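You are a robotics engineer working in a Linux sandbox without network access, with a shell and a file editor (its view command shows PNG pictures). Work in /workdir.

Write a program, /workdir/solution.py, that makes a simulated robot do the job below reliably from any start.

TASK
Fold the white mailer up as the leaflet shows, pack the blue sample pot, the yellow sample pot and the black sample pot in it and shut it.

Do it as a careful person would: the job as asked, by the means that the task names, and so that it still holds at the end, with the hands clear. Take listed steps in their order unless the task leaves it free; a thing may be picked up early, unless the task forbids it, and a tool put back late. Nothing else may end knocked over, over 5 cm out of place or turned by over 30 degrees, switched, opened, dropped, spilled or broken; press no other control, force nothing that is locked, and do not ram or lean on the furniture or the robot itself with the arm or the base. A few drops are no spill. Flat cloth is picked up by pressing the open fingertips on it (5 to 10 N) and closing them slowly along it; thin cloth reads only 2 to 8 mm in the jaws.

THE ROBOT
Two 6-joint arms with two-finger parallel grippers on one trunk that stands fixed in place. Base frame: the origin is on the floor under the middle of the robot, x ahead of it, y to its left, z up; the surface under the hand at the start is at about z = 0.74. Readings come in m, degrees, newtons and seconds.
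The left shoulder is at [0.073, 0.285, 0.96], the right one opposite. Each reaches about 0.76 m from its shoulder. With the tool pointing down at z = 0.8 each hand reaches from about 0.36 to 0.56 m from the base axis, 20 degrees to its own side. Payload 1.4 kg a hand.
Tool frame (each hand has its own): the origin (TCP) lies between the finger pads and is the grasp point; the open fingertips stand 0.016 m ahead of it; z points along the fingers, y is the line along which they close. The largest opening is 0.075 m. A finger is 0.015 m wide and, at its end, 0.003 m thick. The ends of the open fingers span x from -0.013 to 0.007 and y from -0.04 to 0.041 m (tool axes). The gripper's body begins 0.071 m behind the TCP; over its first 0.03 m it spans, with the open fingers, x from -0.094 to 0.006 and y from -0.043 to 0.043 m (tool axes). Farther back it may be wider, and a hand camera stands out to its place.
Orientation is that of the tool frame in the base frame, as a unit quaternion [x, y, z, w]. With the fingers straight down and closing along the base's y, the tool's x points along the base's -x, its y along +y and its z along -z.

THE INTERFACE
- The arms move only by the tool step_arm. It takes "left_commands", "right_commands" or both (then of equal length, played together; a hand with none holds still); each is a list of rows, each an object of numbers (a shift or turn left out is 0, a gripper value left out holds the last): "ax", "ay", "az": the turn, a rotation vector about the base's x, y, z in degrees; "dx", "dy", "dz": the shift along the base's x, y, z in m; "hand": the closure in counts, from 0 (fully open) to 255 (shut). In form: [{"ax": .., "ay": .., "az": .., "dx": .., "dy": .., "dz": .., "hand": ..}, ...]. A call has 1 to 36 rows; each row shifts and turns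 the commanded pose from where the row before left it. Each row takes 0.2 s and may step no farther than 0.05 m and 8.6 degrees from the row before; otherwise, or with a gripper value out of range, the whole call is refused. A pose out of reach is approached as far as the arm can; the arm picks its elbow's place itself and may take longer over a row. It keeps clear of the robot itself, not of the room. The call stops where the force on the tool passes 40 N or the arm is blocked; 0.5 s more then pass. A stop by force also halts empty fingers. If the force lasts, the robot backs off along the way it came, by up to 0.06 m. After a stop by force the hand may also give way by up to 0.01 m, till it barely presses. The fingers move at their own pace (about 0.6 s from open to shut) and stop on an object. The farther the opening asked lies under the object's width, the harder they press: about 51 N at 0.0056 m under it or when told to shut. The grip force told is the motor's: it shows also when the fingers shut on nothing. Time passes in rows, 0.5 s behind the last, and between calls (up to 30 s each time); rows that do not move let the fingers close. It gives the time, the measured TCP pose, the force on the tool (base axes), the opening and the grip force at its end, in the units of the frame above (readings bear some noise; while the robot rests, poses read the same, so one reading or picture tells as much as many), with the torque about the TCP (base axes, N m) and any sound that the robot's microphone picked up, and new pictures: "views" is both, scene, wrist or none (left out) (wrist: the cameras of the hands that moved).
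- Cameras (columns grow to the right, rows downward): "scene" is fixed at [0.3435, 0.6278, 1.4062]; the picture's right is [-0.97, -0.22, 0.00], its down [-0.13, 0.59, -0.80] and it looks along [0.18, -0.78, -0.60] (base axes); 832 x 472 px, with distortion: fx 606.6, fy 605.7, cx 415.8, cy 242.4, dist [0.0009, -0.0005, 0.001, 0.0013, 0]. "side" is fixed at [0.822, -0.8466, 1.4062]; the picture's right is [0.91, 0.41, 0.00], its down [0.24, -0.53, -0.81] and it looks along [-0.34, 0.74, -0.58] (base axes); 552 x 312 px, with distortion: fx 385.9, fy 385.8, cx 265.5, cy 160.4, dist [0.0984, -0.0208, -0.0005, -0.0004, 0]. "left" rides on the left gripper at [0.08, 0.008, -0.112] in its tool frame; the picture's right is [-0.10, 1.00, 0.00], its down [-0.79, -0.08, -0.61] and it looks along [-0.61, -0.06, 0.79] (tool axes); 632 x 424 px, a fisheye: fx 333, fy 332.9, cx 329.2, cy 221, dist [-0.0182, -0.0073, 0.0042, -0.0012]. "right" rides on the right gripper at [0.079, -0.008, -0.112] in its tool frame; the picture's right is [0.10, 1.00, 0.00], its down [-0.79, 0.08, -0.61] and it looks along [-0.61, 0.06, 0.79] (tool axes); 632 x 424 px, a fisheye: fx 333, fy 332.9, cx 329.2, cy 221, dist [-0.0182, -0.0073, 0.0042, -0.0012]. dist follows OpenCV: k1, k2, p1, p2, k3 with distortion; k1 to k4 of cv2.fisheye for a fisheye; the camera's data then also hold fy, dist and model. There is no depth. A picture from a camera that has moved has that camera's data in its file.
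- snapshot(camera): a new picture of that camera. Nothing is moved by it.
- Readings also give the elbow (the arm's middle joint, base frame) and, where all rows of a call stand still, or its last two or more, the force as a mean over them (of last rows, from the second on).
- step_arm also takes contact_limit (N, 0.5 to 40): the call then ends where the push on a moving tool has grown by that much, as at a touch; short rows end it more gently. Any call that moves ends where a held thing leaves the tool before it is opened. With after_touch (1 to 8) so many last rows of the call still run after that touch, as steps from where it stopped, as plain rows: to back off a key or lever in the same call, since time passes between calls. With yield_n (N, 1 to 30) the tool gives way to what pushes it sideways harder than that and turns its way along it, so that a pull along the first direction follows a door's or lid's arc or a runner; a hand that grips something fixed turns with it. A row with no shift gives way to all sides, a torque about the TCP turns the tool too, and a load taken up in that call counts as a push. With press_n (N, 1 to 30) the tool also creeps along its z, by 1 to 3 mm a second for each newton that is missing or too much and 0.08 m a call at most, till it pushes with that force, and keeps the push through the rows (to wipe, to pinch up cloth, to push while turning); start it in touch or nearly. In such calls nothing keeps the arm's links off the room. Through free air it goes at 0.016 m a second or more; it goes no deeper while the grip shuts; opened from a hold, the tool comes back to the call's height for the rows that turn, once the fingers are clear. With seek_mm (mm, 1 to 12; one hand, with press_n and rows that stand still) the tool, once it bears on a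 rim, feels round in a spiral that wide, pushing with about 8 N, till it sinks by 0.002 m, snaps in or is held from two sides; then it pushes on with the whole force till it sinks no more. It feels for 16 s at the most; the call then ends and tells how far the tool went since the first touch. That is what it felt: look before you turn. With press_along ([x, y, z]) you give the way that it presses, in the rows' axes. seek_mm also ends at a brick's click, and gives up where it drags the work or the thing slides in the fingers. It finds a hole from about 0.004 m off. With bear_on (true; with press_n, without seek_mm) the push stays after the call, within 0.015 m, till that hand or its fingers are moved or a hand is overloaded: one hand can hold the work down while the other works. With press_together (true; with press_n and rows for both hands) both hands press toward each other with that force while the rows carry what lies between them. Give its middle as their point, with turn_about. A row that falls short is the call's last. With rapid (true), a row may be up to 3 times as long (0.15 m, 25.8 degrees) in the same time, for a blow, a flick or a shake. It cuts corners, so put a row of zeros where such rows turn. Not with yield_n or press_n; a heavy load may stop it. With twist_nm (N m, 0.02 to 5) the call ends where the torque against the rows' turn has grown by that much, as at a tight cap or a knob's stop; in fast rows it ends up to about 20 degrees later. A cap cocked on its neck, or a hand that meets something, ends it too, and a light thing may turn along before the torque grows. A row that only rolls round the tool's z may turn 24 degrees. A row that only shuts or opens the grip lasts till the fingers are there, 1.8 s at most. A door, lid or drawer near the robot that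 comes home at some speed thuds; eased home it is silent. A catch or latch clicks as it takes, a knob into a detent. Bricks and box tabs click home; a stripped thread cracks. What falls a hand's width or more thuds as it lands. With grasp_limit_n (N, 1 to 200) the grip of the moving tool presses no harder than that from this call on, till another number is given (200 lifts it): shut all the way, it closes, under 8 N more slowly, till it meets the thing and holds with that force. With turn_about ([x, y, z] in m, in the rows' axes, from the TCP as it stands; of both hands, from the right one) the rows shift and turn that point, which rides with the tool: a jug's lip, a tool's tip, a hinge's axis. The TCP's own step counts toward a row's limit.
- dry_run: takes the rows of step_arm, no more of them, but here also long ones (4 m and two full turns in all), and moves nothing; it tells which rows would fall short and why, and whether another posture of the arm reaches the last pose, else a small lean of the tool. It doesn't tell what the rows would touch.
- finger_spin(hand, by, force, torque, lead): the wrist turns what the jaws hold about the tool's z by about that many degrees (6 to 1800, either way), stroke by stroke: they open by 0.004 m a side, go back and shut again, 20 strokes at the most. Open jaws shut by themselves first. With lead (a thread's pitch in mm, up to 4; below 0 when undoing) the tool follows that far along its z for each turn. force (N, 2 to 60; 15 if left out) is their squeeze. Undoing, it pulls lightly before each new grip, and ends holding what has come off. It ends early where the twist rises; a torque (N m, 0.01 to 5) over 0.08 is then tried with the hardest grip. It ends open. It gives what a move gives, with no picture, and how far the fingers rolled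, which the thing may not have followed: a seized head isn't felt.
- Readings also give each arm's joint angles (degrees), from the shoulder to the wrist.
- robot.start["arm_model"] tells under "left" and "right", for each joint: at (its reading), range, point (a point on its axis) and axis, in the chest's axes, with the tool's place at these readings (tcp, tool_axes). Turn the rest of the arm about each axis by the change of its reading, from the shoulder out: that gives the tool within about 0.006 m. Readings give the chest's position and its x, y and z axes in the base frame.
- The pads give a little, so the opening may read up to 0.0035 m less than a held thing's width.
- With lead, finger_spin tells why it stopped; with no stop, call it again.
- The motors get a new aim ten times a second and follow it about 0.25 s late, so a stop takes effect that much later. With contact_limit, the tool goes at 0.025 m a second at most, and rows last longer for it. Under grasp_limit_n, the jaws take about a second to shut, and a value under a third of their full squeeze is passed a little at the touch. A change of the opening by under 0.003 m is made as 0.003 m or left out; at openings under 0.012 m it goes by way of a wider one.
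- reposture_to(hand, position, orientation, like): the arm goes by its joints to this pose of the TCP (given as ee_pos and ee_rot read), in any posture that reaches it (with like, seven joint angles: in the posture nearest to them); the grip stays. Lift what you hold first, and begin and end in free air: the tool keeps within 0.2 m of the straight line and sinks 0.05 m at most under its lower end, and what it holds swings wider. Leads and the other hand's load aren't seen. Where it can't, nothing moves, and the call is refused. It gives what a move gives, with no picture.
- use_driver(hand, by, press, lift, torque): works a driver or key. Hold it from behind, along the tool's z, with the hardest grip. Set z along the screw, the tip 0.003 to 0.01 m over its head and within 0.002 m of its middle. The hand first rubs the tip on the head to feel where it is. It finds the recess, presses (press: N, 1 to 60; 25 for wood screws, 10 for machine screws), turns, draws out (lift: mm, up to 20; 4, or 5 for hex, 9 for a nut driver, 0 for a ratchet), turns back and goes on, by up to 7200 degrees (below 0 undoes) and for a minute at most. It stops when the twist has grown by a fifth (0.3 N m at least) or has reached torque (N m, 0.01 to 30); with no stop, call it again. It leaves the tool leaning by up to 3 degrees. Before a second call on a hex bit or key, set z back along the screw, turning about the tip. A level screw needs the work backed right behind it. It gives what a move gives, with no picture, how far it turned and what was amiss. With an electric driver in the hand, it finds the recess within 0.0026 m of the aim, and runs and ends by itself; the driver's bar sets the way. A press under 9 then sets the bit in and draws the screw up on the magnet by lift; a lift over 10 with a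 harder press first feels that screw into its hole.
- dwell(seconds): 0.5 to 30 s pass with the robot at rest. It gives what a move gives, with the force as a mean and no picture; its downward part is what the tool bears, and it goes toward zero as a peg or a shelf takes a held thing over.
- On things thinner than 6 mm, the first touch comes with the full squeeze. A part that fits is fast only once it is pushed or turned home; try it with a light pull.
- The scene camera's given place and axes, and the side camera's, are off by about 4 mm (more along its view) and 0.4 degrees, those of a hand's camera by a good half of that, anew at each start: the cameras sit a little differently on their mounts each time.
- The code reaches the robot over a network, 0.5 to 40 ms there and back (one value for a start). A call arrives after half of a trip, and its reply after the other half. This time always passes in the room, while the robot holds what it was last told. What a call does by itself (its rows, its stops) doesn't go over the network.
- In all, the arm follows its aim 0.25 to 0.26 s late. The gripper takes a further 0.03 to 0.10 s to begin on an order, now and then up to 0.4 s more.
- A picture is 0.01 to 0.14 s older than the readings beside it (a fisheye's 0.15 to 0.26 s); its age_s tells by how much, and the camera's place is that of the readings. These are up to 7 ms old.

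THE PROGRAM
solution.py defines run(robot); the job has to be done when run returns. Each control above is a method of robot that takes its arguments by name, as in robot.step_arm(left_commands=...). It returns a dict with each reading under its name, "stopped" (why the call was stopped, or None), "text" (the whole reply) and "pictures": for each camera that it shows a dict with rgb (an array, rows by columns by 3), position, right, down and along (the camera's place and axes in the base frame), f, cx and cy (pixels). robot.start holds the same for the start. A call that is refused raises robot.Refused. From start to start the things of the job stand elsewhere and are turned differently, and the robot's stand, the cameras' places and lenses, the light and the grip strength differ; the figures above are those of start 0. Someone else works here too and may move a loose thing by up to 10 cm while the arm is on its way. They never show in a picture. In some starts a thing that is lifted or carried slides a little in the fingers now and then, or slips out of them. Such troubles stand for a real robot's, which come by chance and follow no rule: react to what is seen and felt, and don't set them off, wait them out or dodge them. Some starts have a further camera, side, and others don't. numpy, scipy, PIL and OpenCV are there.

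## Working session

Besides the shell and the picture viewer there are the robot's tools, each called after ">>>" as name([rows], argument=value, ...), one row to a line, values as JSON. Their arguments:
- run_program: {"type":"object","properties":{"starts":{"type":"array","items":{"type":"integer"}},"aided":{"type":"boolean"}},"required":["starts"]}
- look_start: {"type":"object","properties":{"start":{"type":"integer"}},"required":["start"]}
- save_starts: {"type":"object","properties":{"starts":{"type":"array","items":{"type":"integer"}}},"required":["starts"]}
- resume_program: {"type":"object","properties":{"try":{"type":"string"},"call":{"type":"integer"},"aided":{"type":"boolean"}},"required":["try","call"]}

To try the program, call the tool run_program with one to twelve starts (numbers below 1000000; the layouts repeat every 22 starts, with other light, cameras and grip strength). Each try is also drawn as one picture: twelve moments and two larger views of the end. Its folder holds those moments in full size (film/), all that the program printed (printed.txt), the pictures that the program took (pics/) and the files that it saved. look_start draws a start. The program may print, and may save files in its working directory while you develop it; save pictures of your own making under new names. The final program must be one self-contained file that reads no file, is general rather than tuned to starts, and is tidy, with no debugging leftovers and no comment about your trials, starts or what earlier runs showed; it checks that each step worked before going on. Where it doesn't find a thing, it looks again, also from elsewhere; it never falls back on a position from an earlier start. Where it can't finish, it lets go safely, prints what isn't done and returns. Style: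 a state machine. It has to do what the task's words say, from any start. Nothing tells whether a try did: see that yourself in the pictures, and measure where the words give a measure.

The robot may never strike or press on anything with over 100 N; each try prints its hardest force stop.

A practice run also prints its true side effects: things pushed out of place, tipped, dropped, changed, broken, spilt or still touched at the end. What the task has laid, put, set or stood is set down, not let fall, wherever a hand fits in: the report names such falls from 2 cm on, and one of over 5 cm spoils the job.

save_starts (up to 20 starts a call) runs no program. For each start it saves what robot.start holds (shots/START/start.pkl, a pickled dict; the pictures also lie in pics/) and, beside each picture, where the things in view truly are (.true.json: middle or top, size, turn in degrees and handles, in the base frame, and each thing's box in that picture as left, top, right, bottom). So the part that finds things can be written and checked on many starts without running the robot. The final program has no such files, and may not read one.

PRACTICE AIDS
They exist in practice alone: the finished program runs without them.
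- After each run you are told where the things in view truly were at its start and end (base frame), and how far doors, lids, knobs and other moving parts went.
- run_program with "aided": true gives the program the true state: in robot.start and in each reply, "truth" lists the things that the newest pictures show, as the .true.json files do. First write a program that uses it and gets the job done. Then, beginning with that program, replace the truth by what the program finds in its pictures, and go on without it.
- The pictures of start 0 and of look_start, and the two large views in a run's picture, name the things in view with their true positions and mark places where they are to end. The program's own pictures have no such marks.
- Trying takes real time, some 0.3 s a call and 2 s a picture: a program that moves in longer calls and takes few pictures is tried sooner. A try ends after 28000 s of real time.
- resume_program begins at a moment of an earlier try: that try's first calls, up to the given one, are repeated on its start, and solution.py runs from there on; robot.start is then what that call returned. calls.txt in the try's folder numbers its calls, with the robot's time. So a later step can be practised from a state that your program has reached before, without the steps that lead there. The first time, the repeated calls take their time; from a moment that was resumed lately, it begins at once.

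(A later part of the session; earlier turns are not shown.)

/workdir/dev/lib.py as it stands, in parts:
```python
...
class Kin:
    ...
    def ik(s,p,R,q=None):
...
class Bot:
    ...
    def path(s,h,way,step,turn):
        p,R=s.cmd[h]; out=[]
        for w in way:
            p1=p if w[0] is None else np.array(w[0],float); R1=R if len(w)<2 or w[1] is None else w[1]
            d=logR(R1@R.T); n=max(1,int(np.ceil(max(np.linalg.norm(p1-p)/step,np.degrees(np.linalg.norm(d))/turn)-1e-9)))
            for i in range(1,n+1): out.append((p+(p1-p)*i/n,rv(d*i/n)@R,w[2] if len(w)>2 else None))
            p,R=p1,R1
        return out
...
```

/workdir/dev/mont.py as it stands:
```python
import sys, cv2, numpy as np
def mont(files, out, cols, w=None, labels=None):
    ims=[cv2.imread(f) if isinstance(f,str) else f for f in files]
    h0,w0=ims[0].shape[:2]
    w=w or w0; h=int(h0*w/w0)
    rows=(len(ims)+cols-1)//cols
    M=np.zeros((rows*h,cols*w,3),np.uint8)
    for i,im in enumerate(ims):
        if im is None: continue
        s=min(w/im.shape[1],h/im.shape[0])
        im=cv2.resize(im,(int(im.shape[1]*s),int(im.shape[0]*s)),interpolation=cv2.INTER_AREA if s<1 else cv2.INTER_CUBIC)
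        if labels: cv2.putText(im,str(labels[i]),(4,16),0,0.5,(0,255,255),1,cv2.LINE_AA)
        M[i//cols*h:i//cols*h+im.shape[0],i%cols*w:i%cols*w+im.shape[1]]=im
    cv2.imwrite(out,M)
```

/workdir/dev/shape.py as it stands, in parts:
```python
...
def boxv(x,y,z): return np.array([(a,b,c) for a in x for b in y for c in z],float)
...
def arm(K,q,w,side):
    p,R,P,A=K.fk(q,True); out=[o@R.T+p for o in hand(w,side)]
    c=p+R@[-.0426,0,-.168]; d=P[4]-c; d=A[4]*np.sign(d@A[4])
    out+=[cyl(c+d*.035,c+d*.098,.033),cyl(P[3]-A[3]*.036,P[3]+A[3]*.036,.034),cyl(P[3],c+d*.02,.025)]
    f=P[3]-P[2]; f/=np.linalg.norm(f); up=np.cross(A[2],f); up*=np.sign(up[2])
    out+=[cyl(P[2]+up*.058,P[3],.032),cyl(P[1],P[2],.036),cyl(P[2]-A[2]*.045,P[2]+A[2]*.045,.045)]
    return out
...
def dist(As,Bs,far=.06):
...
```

>>> run_program(starts=[8])

```text
start 8: the program ran to its end; ended at 3 s after 111 calls; force stops 0; side effects: none; picture: runs/016_start8/film.png
truly, at the start (base frame, m): white mailer middle [0.543, 0.158, 0.741], turned 87.0 degrees; blue sample pot middle [0.393, 0.35, 0.752], turned 178.0 degrees; white mailer inside top [0.539, 0.158, 0.743], turned 87.0 degrees; yellow sample pot middle [0.659, -0.275, 0.752], turned 172.0 degrees; black sample pot middle [0.451, -0.215, 0.752], turned -127.0 degrees; white mailer right lid wing middle [0.362, 0.272, 0.741], turned to 0.0 degrees (shut 90.0, open 0.0); white mailer lid middle [0.358, 0.167, 0.741], turned to -0.0 degrees (shut 90.0, open 0.0); white mailer tuck flap middle [0.271, 0.171, 0.741], turned to -0.0 degrees (shut 90.0, open 0.0); white mailer right back ear middle [0.456, 0.28, 0.741], turned to 0.0 degrees (shut 90.0, open 0.0); white mailer back wall middle [0.449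, 0.163, 0.741], turned to -0.0 degrees (shut 90.0, open 0.0); white mailer left lid wing middle [0.353, 0.061, 0.741], turned to 0.0 degrees (shut 90.0, open 0.0); white mailer right outer wall middle [0.548, 0.283, 0.741], turned to 0.0 degrees (shut 90.0, open 0.0); white mailer left back ear middle [0.446, 0.045, 0.741], turned to 0.0 degrees (shut 90.0, open 0.0); white mailer right wall top middle [0.55, 0.318, 0.741], turned to 0.0 degrees (shut 90.0, open 0.0); white mailer right inner wall middle [0.551, 0.352, 0.741], turned to 0.0 degrees (shut 90.0, open 0.0); white mailer left outer wall middle [0.537, 0.033, 0.741], turned to 0.0 degrees (shut 90.0, open 0.0)
truly, at the end (base frame, m): white mailer middle [0.543, 0.158, 0.741], turned 87.0 degrees; blue sample pot middle [0.393, 0.35, 0.752], turned 178.0 degrees; white mailer inside top [0.539, 0.158, 0.743], turned 87.0 degrees; yellow sample pot middle [0.659, -0.275, 0.752], turned 172.0 degrees; black sample pot middle [0.451, -0.215, 0.752], turned -127.0 degrees; white mailer right lid wing middle [0.362, 0.272, 0.741], turned to 0.0 degrees (shut 90.0, open 0.0); white mailer tuck flap middle [0.271, 0.171, 0.741], turned to -0.0 degrees (shut 90.0, open 0.0); white mailer lid middle [0.358, 0.167, 0.741], turned to -0.0 degrees (shut 90.0, open 0.0); white mailer right back ear middle [0.456, 0.28, 0.741], turned to 0.0 degrees (shut 90.0, open 0.0); white mailer back wall middle [0.449, 0.163, 0.741], turned to -0.0 degrees (shut 90.0, open 0.0); white mailer left lid wing middle [0.353, 0.061, 0.741], turned to 0.0 degrees (shut 90.0, open 0.0); white mailer right outer wall middle [0.548, 0.283, 0.741], turned to 0.0 degrees (shut 90.0, open 0.0); white mailer right wall top middle [0.55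, 0.318, 0.741], turned to 0.0 degrees (shut 90.0, open 0.0); white mailer right inner wall middle [0.551, 0.352, 0.741], turned to 0.0 degrees (shut 90.0, open 0.0); white mailer left back ear middle [0.446, 0.045, 0.741], turned to 0.0 degrees (shut 90.0, open 0.0); white mailer right front ear middle [0.639, 0.271, 0.741], turned to -0.0 degrees (shut 90.0, open 0.0)
truly, parts that move: white mailer right lid wing turns from 90 (shut) to 0 (open) degrees: 0 at the start, 0 to 0 on the way, 0 at the end; white mailer lid turns from 90 (shut) to 0 (open) degrees: -0 at the start, -0 to -0 on the way, -0 at the end; white mailer tuck flap turns from 90 (shut) to 0 (open) degrees: -0 at the start, -0 to -0 on the way, -0 at the end; white mailer right back ear turns from 90 (shut) to 0 (open) degrees: 0 at the start, 0 to 0 on the way, 0 at the end; white mailer back wall turns from 90 (shut) to 0 (open) degrees: -0 at the start, -0 to -0 on the way, -0 at the end; white mailer left lid wing turns from 90 (shut) to 0 (open) degrees: 0 at the start, 0 to 0 on the way, 0 at the end; white mailer right outer wall turns from 90 (shut) to 0 (open) degrees: 0 at the start, 0 to 0 on the way, 0 at the end; white mailer left back ear turns from 90 (shut) to 0 (open) degrees: 0 at the start, 0 to 0 on the way, 0 at the end
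```

```bash
cd /workdir; cat runs/016*/log.txt; cat > dev/dry.py <<'E'
import sys,re,glob; sys.path.insert(0,'/workdir/dev')
from shape import *
out,K=pickle.load(open(glob.glob('/workdir/runs/016*/dry.pkl')[0],'rb'))
print(out[0][2][:600])
res=[]
for L,R,t in out:
    m=[(int(a),w) for a,w in re.findall(r'row (\d+): the arm would meet (the other arm|the robot.s body)',t)]
    if not m: continue
    i,w=min(m); i-=1
    if i==0: continue
    ql,el,_=K['left'].ik(*L[i][:2]); qr,er,_=K['right'].ik(*R[i][:2])
    if el+er>1e-3: continue
    A,B=arm(K['left'],ql,.075,'left'),arm(K['right'],qr,.075,'right')
    if 'other' in w: d=dist(A,B,.2); res.append((round(d[0]*1000),d[1],d[2]))
    else:
        V=np.vstack(B[:15]); k=np.argsort(V[:,0])[0]; d=dist(B[:15],[boxv((-.1,.13),(-.35,.35),(.84,.9))],.2); print('body',V[k].round(3),round(d[0]*1000),d[1],end=' | ')
print(sorted(res))
E
python3 dev/dry.py
```

```text
#1 t=2.4 l [0.3004 0.2992 0.8993] e=[ 0.4 -0.8 -0.7] a=0.5 F=[1.3 0.  0.2] w=0.0749 r [ 0.3005 -0.3007  0.9017] e=[ 0.5 -0.7  1.7] a=0.6 F=[1.6 1.3 2.1] w=0.0749
every row is in reach
body [ 0.147 -0.153  0.929] 27 3 | body [ 0.069 -0.041  0.978] 23 1 | body [ 0.041 -0.105  0.911] 0 11 | body [ 0.061 -0.043  0.931] 14 11 | body [ 0.08  -0.126  1.074] 0 3 | body [0.16  0.062 1.012] 31 3 | body [0.101 0.017 0.945] 24 11 | body [ 0.16  -0.081  0.895] 30 3 | body [0.01  0.006 0.901] 0 11 | body [ 0.123 -0.163  1.057] 26 3 | body [ 0.079 -0.094  0.901] 0 11 | body [ 0.156 -0.063  0.831] 28 11 | body [ 0.157 -0.093  0.791] 38 1 | body [ 0.059 -0.079  0.911] 0 11 | body [ 0.137 -0.221  0.928] 21 11 | body [ 0.037 -0.118  0.944] 8 7 | body [ 0.046 -0.114  0.901] 0 10 | body [ 0.118 -0.053  0.986] 8 3 | body [ 0.137 -0.252  0.889] 7 11 | body [0.129 0.072 0.939] 10 1 | body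 [ 0.144 -0.147  0.911] 16 2 | body [ 0.092 -0.104  0.934] 18 11 | body [ 0.131 -0.068  0.946] 8 3 | body [ 0.135 -0.125  0.935] 21 11 | body [ 0.067 -0.144  0.9  ] 0 10 | body [ 0.152 -0.061  0.826] 26 11 | body [ 0.049 -0.033  0.915] 0 11 | body [ 0.059 -0.148  0.96 ] 24 1 | body [ 0.067 -0.036  0.986] 28 4 | body [ 0.099 -0.159  0.941] 13 3 | body [ 0.059 -0.057  0.99 ] 14 2 | body [ 0.146 -0.119  0.86 ] 16 11 | body [ 0.069 -0.108  0.972] 25 2 | body [ 0.153 -0.151  0.851] 23 11 | body [ 0.155 -0.119  0.836] 26 11 | body [ 0.151 -0.221  0.843] 21 11 | body [ 0.049 -0.181  0.904] 0 10 | body [0.158 0.003 0.917] 30 1 | body [ 0.023 -0.066  0.932] 0 1 | [(0, 7, 1), (0, 7, 1), (0, 7, 2), (0, 7, 3), (0, 7, 8), (0, 7, 8), (0, 7, 12), (0, 8, 3), (0, 9, 12), (0, 11, 8), (0, 12, 8), (0, 12, 12), (0, 12, 13), (0, 13, 12), (3, 13, 12)]
```

```bash
cd /workdir; python3 - <<'E'
import sys,re,glob; sys.path.insert(0,'/workdir/dev')
from shape import *
out,K=pickle.load(open(glob.glob('/workdir/runs/016*/dry.pkl')[0],'rb'))
for L,R,t in out[:70:9]:
    D=[]
    for i in range(0,36,5):
        D.append(round(dist(arm(K['left'],K['left'].ik(*L[i][:2])[0],.075,'left'),arm(K['right'],K['right'].ik(*R[i][:2])[0],.075,'right'),.2)[0]*1000))
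    print(D,t[:150])
h=pickle.load(open('runs/015_start4/state.pkl','rb')); cmd,K,_=pickle.loads(h[6])
pl=np.array([0.4578,0.011,0.7604]); pr=np.array([0.3272,-0.0404,0.7669])
print(dist(arm(K['left'],K['left'].ik(pl,cmd['left'][1])[0],.075,'left'),arm(K['right'],K['right'].ik(pr,cmd['right'][1])[0],.075,'right'),.2))
for s in pickle.load(open('runs/014_start4/shots.pkl','rb'))[:9]:
    r=s['r']; print(dist(*[arm(K[h],np.radians(np.array(r[h+'_joint angles'])[J]),r[h+'_gripper_width'],h) for h in K],.2),end=' ')
E
```

```text
[173, 133, 93, 54, 16, 0, 0, 0] every row is in reach
[200, 162, 123, 85, 47, 10, 0, 0] right hand would fall short: row 32 (row 32: the arm would meet the other arm; short by 0.004 m and 0.0 degrees; another posture of the arm reaches th
[146, 107, 72, 35, 0, 0, 0, 0] right hand would fall short: row 34, 35, 36 (row 34: joint 4 at its end (1 is at the shoulder); short by 0.004 m and 0.0 degrees; no clear posture rea
[134, 94, 55, 15, 0, 0, 0, 0] every row is in reach
[198, 156, 115, 75, 41, 13, 0, 0] every row is in reach
[175, 137, 104, 74, 55, 23, 4, 0] every row is in reach
[153, 114, 81, 49, 17, 0, 0, 0] left hand would fall short: row 27 (row 27: the arm would meet the other arm; short by 0.004 m and 0.0 degrees; another posture of the arm reaches the
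[184, 146, 108, 70, 32, 0, 0, 0] left hand would fall short: row 32 (row 32: the arm would meet the other arm; short by 0.004 m and 0.0 degrees; another posture of the arm reaches the
(np.float64(0.007434296022414099), 8, 7)
(np.float64(0.002770772948332206), 7, 5) (np.float64(0.029705762561269188), 13, 12) (np.float64(0.09778527594688109), 13, 12) (np.float64(0.03448506588944396), 13, 12) (np.float64(0.06270898694696779), 13, 12) (np.float64(0.027027065879999267), 13, 12) (np.float64(0.06452174692985858), 13, 12) (np.float64(0.012605521889683596), 7, 5) (np.float64(0.06451346867023847), 13, 12) 
```

```bash
cd /workdir; ls; ls dev runs; cat dev/lib.py
```

```text
dev
pics
runs
shots
solution.py
start0
dev:
__pycache__
avg_004_start2.npy
avg_004_start2.png
avg_004_start24.npy
avg_004_start24.png
cal.py
dry.py
fake.py
fit.py
geo.py
leaf.png
lib.py
m1.png
m2.png
mont.py
reach.py
rect.png
shape.py
v.py

runs:
003_start2
004_start2
004_start24
005_start2
006_start2
007_start2
008_start2
009_start2
010_start2
011_start2
012_start4
013_start4
014_start4
015_start4
016_start8
import numpy as np, pickle, os, cv2
from scipy.spatial.transform import Rotation as Rot, Slerp
np.set_printoptions(precision=4,suppress=True,linewidth=200)
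def rv(v): return Rot.from_rotvec(v).as_matrix()
def rx(d): return rv([np.radians(d),0,0])
def ry(d): return rv([0,np.radians(d),0])
def rz(d): return rv([0,0,np.radians(d)])
def logR(R): return Rot.from_matrix(R).as_rotvec()
DOWN=np.diag([-1.,1,-1])
def tool(head,pitch=0,roll=0):
    "pitch>0: fingers point toward heading (away from camera); roll>0: fingers point to the left of heading"
    return rz(head)@rx(roll)@ry(-pitch)@DOWN
def project(c,P):
    P=np.asarray(P,float)-c['position']
    x,y,z=P@c['right'],P@c['down'],P@c['along']
    d=c['dist']
    if c['model']=='fisheye':
        r=np.hypot(x,y)+1e-12; th=np.arctan2(r,z); t=th*(1+d[0]*th**2+d[1]*th**4+d[2]*th**6+d[3]*th**8)
        a,b=x/r*t,y/r*t
    else:
        x,y=x/z,y/z; r2=x*x+y*y; k=1+d[0]*r2+d[1]*r2**2+d[4]*r2**3
        a=x*k+2*d[2]*x*y+d[3]*(r2+2*x*x); b=y*k+d[2]*(r2+2*y*y)+2*d[3]*x*y
    return np.stack([c['f']*a+c['cx'],c['fy']*b+c['cy']],-1)
J=[0,1,3,4,5,6]
class Kin:
    def __init__(s,start,side):
        m=start['arm_model'][side]; c=np.array(start['chest position'])
        s.at=np.radians(np.array(m['at'])[J]); s.rng=np.radians(np.array(m['range'])[J])
        s.pt=np.array(m['point'])[J]+c; s.ax=np.array(m['axis'])[J]; s.ax/=np.linalg.norm(s.ax,axis=1)[:,None]
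        s.p=np.array(m['tcp'])+c; s.R=Rot.from_matrix(np.array(m['tool_axes']).T).as_matrix()
    def fk(s,q,full=False):
        R=np.eye(3);t=np.zeros(3);P=[];A=[]
        for i in range(6):
            P.append(R@s.pt[i]+t);A.append(R@s.ax[i])
            Q=rv(s.ax[i]*(q[i]-s.at[i])); t=t+R@(s.pt[i]-Q@s.pt[i]); R=R@Q
        if full: return R@s.p+t,R@s.R,np.array(P),np.array(A)
        return R@s.p+t,R@s.R
    def ik(s,p,R,q=None):
        q=s.at.copy() if q is None else q.copy()
        for it in range(60):
            p0,R0,P,A=s.fk(q,True); e=np.r_[p-p0,0.2*logR(R@R0.T)]
            if np.linalg.norm(e)<1e-5: break
            Jm=np.vstack([np.cross(A,p0-P).T,0.2*A.T])
            dq=np.linalg.solve(Jm.T@Jm+1e-4*np.eye(6),Jm.T@e); dq*=min(1,0.4/np.abs(dq).max())
            q=np.clip(q+dq,s.rng[:,0],s.rng[:,1])
        return q,np.linalg.norm(e),np.degrees(np.minimum(q-s.rng[:,0],s.rng[:,1]-q)).min()
class Halt(Exception): pass
class Bot:
    def __init__(s,robot,resume=None):
        s.robot=robot; s.r=robot.start; s.n=0; s.hist={}; s.shots=[]
        if resume:
            st=pickle.load(open(f'/workdir/runs/{resume[0]}/state.pkl','rb'))
            s.hist={k:v for k,v in st.items() if k<=resume[1]}; s.n=resume[1]
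            s.cmd,s.kin,s.v=pickle.loads(s.hist[s.n])
        else:
            s.kin={h:Kin(s.r,h) for h in('left','right')}
            s.cmd={h:s.pose(h) for h in('left','right')}; s.v={}
    def pose(s,h): return np.array(s.r[h+'_ee_pos']),Rot.from_quat(s.r[h+'_ee_rot']).as_matrix()
    def q(s,h): return np.radians(np.array(s.r[h+'_joint angles'])[J])
    def force(s,h): return np.array(s.r[h+'_ft_force'])
    def note(s):
        s.hist[s.n]=pickle.dumps((s.cmd,s.kin,s.v))
    def save(s):
        s.note(); pickle.dump(s.hist,open('state.pkl','wb')); pickle.dump(s.shots,open('shots.pkl','wb'))
    def snap(s,cam):
        s.note(); r=s.robot.snapshot(camera=cam); s.n+=1; s.truth=r.get('truth')
        c=r['pictures'][cam]; s.shots.append(dict(n=s.n,cam=cam,pic=c,truth=s.truth,r={k:v for k,v in s.r.items() if k not in('pictures','truth','text')},cmd=dict(s.cmd)))
        return c
    def angles(s,*cams):
        T={}
        for c in cams or('scene',):
            s.snap(c)
            for t in s.truth: T[t['name'].replace('white mailer','').strip()]=t
        b=T.get('')
        print(f'  #{s.n} box',b and (b['centre'],b['yaw'],b['tilt']),{''.join(w[0] for w in k.split()):round(t['now']) for k,t in sorted(T.items()) if abs(t.get('now',0))>0.6})
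        return T
    def path(s,h,way,step,turn):
        p,R=s.cmd[h]; out=[]
        for w in way:
            p1=p if w[0] is None else np.array(w[0],float); R1=R if len(w)<2 or w[1] is None else w[1]
            d=logR(R1@R.T); n=max(1,int(np.ceil(max(np.linalg.norm(p1-p)/step,np.degrees(np.linalg.norm(d))/turn)-1e-9)))
            for i in range(1,n+1): out.append((p+(p1-p)*i/n,rv(d*i/n)@R,w[2] if len(w)>2 else None))
            p,R=p1,R1
        return out
    def go(s,left=None,right=None,step=0.03,turn=8,quiet=False,**kw):
        P={h:s.path(h,w,step,turn) for h,w in(('left',left),('right',right)) if w}
        for h in s.v.get('hold',()): P.setdefault(h,[s.cmd[h]+(None,)])
        n=max(map(len,P.values()))
        for h in P: P[h]+=[P[h][-1]]*(n-len(P[h]))
        for a in range(0,n,36):
            s.note(); args={}; c0=dict(s.cmd)
            for h in P:
                rows=[];p,R=s.cmd[h]
                for p1,R1,g in P[h][a:a+36]:
                    d=p1-p; w=np.degrees(logR(R1@R.T)); row=dict(zip(('dx','dy','dz','ax','ay','az'),map(float,np.r_[d,w])))
                    if g is not None: row['hand']=int(g)
                    rows.append(row); p,R=p1,R1
                args[h+'_commands']=rows; s.cmd[h]=(p,R)
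            s.r=s.robot.step_arm(**args,**kw); s.n+=1
            extra=[l for l in s.r['text'].split('\n') if not l.startswith(('time_s','left_','right_','chest','left joints','right joints'))]
            if s.r['stopped']:
                import re
                m=re.search(r'row (\d+)',s.r['stopped'])
                for h in P:
                    k=a+int(m.group(1))-1 if m else a; p0,R0=(P[h][k-1][:2] if k>a else c0[h]); p1,R1=P[h][k][:2]; d=p1-p0
                    t=np.clip((s.pose(h)[0]-p0)@d/(d@d+1e-12),-1,1); s.cmd[h]=(p0+t*d,rv(logR(R1@R0.T)*max(t,0))@R0)
            if not quiet or extra:
                print(f'#{s.n} t={s.r["time_s"]}',*[f'{h[0]} {s.pose(h)[0]} e={((s.pose(h)[0]-s.cmd[h][0])*1000).round(1)} a={np.degrees(np.linalg.norm(logR(s.pose(h)[1]@s.cmd[h][1].T))):.1f} F={s.force(h)} w={s.r[h+"_gripper_width"]}' for h in P],*[e.replace('the force on the tool changed by as much as was asked; the commanded pose now lies on the row\'s line, as far along as the tool got','touch')[:160] for e in extra])
            if 'out of reach' in s.r['text']: print(extra); raise Halt('reach')
            if s.r['stopped']: break
        return s.r['stopped']
    def rel(s,h,d,g=None,**kw): return s.go(**{h:[(s.cmd[h][0]+d,None,g)]},**kw)
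    def one(s,h,way,**kw): return s.go(**{h:way},**kw)
import sys
def main(robot,job,resume=None):
    so=sys.stdout; sys.stdout=open('log.txt','w')
    b=Bot(robot,resume)
    try: job(b)
    except Exception:
        import traceback; traceback.print_exc(file=sys.stdout,limit=-3)
    finally: b.save(); sys.stdout.close(); sys.stdout=so
class Box:
    "X to the lid, Y left, mm"
    def __init__(s,x,y,yaw): s.p=np.array([x,y,.74]); s.R=rz(yaw+90)
    def at(s,X,Y,Z,R,off=(-3,0,16),g=None):
        R=s.R@R; return (s.p+s.R@np.array([X,Y,Z])/1000-R@np.array(off)/1000,R,g)
    def inv(s,pose,off=(-3,0,16)): return (s.R.T@(pose[0]+pose[1]@np.array(off)/1000-s.p)*1000).round(1)
def true_box(T):
    T={t['name'].replace('white mailer','').strip():t for t in T}; m=T['']; c=np.array(m['centre'][:2]); num=den=0
    piv={'back wall':(61.5,0),'front wall':(-61.5,0),'left outer wall':(0,93.2),'right outer wall':(0,-93.2)}
    a0=np.radians(m['yaw']+90); z=0
    for k,v in piv.items():
        if k in T: d=np.array(T[k]['pivot'][:2])-c; z+=complex(*d)*np.conj(complex(*v))
    a=a0+0.5*np.angle(z*np.exp(-1j*a0)) if z else a0
    return Box(c[0],c[1],np.degrees(a)-90)
```

```bash
cd /workdir; cat dev/v.py; cat dev/shape.py; cat dev/fake.py; cat solution.py
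```

```text
#!/usr/bin/env python3
"view: v.py [run] cam:n ... -> dev/m1.png"
import sys,glob,pickle; sys.path.insert(0,'/workdir/dev')
from mont import *
import argparse
a=argparse.ArgumentParser(); a.add_argument('-r',default=''); a.add_argument('-c',type=int,default=3); a.add_argument('-w',type=int,default=500); a.add_argument('-s',default=''); a.add_argument('-k',default=''); a.add_argument('-z',type=float,default=.2);a.add_argument('-q',action='store_true'); a=a.parse_args()
run=sorted(glob.glob(f'/workdir/runs/{a.r}*'))[-1]; print(run)
if not a.q: print(open(run+'/log.txt').read())
S=pickle.load(open(run+'/shots.pkl','rb'))
if a.k: S=[s for s in S if s['cam'] in a.k.split(',')]
if a.s: S=eval('S['+a.s+']') if ':' in a.s else [s for s in S if s['n'] in eval('['+a.s+']')]
from lib import project
ims=[]
for s in S:
    im=s['pic']['rgb'][...,::-1].copy()
    if s['cam'] in('scene','side') and a.z:
        c=[t['centre'] for t in (s.get('truth') or []) if t['name']=='white mailer']; c=np.array(c[0] if c else s.get('centre',[.4,0,.74]))+[0,0,.05]
        q=project(s['pic'],c); r=a.z*s['pic']['f']/np.linalg.norm(c-s['pic']['position'])
        k=a.w/(2*r); im=cv2.warpAffine(im,np.array([[k,0,a.w/2-k*q[0]],[0,k,a.w*.375-k*q[1]]]),(a.w,int(a.w*.75)),flags=cv2.INTER_CUBIC)
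    ims.append(im)
import os
if not ims and os.path.exists('/workdir/dev/m1.png'): os.remove('/workdir/dev/m1.png')
if ims: mont(ims,'/workdir/dev/m1.png',min(a.c,len(ims)),a.w,[f"{s['n']} {s['cam']}" for s in S])
"convex pieces of the arm, for offline planning"
import numpy as np
from scipy.spatial import ConvexHull, cKDTree
from lib import *
def boxv(x,y,z): return np.array([(a,b,c) for a in x for b in y for c in z],float)
def cyl(a,b,r,n=12):
    a,b=np.array(a,float),np.array(b,float); d=(b-a)/np.linalg.norm(b-a); u=np.cross(d,[.3,.5,.8]); u/=np.linalg.norm(u); v=np.cross(d,u)
    t=np.arange(n)*2*np.pi/n; ring=r*(np.outer(np.cos(t),u)+np.outer(np.sin(t),v)); return np.vstack([a+ring,b+ring])
SEC=[(17,-7,4,2.5),(-8,-27,5,6.5),(-40,-55,6,20),(-50,-72,6,24),(-58,-94,6,24),(-70,-94,6,24)]
def hand(w,side):
    out=[]
    for s in(1,-1):
        S=[boxv((x0,x1),(s*w*500,s*(w*500+t)),(z,)) for z,x0,x1,t in SEC]
        out+=[np.vstack(S[:2]),np.vstack(S[1:3]),np.vstack(S[2:4]),np.vstack(S[3:])]
    cy=8 if side=='left' else -8
    out+=[boxv((-94,6),(-43,43),(-100,-70)),cyl((-42.6,0,-100),(-42.6,0,-200),29),boxv((-15,80),(-5,5),(-126,-116)),boxv((-12,12),(-12,12),(-12,12))@ry(-38).T+(89,cy,-121)]
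    return [o/1000 for o in out]
def arm(K,q,w,side):
    p,R,P,A=K.fk(q,True); out=[o@R.T+p for o in hand(w,side)]
    c=p+R@[-.0426,0,-.168]; d=P[4]-c; d=A[4]*np.sign(d@A[4])
    out+=[cyl(c+d*.035,c+d*.098,.033),cyl(P[3]-A[3]*.036,P[3]+A[3]*.036,.034),cyl(P[3],c+d*.02,.025)]
    f=P[3]-P[2]; f/=np.linalg.norm(f); up=np.cross(A[2],f); up*=np.sign(up[2])
    out+=[cyl(P[2]+up*.058,P[3],.032),cyl(P[1],P[2],.036),cyl(P[2]-A[2]*.045,P[2]+A[2]*.045,.045)]
    return out
def gjk(A,B):
    "distance of two convex vertex sets (Frank-Wolfe with exact simplex solve)"
    from scipy.optimize import nnls
    v=A.mean(0)-B.mean(0); W=[]
    for it in range(25):
        w=A[np.argmin(A@v)]-B[np.argmax(B@v)]
        if W and v@v-v@w<1e-8: break
        W.append(w); M=np.array(W); l,_=nnls(np.vstack([M.T,np.ones(len(W))]),np.array([0,0,0,1.])); l/=l.sum(); v=l@M; W=[x for x,k in zip(W,l) if k>0]
        if v@v<1e-10: return 0.
    return np.linalg.norm(v)
def dist(As,Bs,far=.06):
    ca=np.array([a.mean(0) for a in As]); cb=np.array([a.mean(0) for a in Bs]); ra=np.array([np.linalg.norm(a-c,axis=1).max() for a,c in zip(As,ca)]); rb=np.array([np.linalg.norm(a-c,axis=1).max() for a,c in zip(Bs,cb)])
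    L=np.linalg.norm(ca[:,None]-cb[None],axis=-1)-ra[:,None]-rb[None]; best=(far,None,None)
    for k in np.argsort(L.ravel()):
        i,j=divmod(k,len(Bs))
        if L[i,j]>best[0]: break
        d=gjk(As[i],Bs[j])
        if d<best[0]: best=(d,int(i),int(j))
        if d==0: break
    return best
"offline reach check of solution.py: fake.py START"
import sys; sys.path.insert(0,'/workdir/dev')
from lib import *
import lib, json, glob, runpy
class Fake:
    Refused=ValueError
    def __init__(s,i):
        s.start=pickle.load(open(f'/workdir/shots/{i}/start.pkl','rb')); T={}
        for f in glob.glob(f'/workdir/shots/{i}/pics/*.true.json'):
            for t in json.load(open(f))['things']: T[t['name']]=t
        s.start['truth']=list(T.values()); s.r=dict(s.start); s.k={h:Kin(s.start,h) for h in('left','right')}; s.n=0; s.low=99
    def sync(s,b):
        for h in s.k:
            p,R=b.cmd[h]; s.r[h+'_ee_pos']=p; s.r[h+'_ee_rot']=Rot.from_matrix(R).as_quat(); s.r[h+'_joint angles']=np.insert(np.degrees(s.k[h].ik(p,R)[0]),2,0)
    def step_arm(s,contact_limit=None,**kw):
        s.n+=1; r=s.r=dict(s.r,stopped=None,text='')
        for h in s.k:
            p=np.array(r[h+'_ee_pos']);R=Rot.from_quat(r[h+'_ee_rot']).as_matrix(); q=np.radians(np.array(r[h+'_joint angles'])[J]); worst=(99,)
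            for i,row in enumerate(kw.get(h+'_commands',[])):
                p=p+[row.get(k,0) for k in('dx','dy','dz')]; R=rv(np.radians([row.get(k,0) for k in('ax','ay','az')]))@R
                q,e,m=s.k[h].ik(p,R,q); worst=min(worst,(m-e*1000,i,np.degrees(q).round(),p))
            if worst[0]<3: print('REACH',s.n,h,worst,file=sys.stderr)
            r[h+'_ee_pos']=p; r[h+'_ee_rot']=Rot.from_matrix(R).as_quat(); r[h+'_joint angles']=np.insert(np.degrees(q),2,0)
        return r
    def snapshot(s,camera): s.n+=1; return s.start
    def dwell(s,seconds): s.n+=1; return s.r
os.makedirs('/tmp/fake',exist_ok=True); os.chdir('/tmp/fake')
F=Fake(int(sys.argv[1])); init=Bot.__init__
def init2(s,robot,resume=None):
    init(s,robot,resume); F.n=s.n; F.sync(s); s.r=F.r
Bot.__init__=init2
runpy.run_path('/workdir/solution.py')['run'](F)
L=open('log.txt').read()
print('calls',F.n,L[L.index('Traceback'):] if 'Traceback' in L else 'ok')
import sys; sys.path.insert(0,'/workdir/dev')
from lib import *
from shape import *
def run(robot): main(robot,job)
def job(b):
    import re
    rng=np.random.default_rng(1); out=[]
    b.go(left=[([.3,.3,.9],tool(-30),0)],right=[([.3,-.3,.9],tool(30),0)])
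    def rows(h,way):
        p,R=b.cmd[h]; o=[]
        for p1,R1,_ in way:
            o.append(dict(zip(('dx','dy','dz','ax','ay','az'),map(float,np.r_[p1-p,np.degrees(logR(R1@R.T))])))); p,R=p1,R1
        return o
    for k in range(110):
        body=k>=70
        RL=tool(rng.uniform(-100,30),rng.uniform(-10,40),rng.uniform(-40,20)); RR=tool(rng.uniform(-30,100),rng.uniform(-10,40),rng.uniform(-20,40))
        x=rng.uniform(.33,.42); dx=rng.uniform(-.07,.07)
        if body:
            z=rng.uniform(.76,.88); y=rng.uniform(-.15,.02)
            L=[(b.cmd['left'][0],b.cmd['left'][1],0)]*36; Rr=[(np.array([.36-.007*i,y,z]),RR,0) for i in range(36)]
        else:
            zl,zr=rng.uniform(.76,.85,2)
            L=[(np.array([x+dx,.15-.004*i,zl]),RL,0) for i in range(36)]; Rr=[(np.array([x-dx,-.15+.004*i,zr]),RR,0) for i in range(36)]
        r=b.robot.dry_run(left_commands=rows('left',L),right_commands=rows('right',Rr)); out.append((L,Rr,r['text']))
    pickle.dump((out,b.kin),open('dry.pkl','wb'))
```

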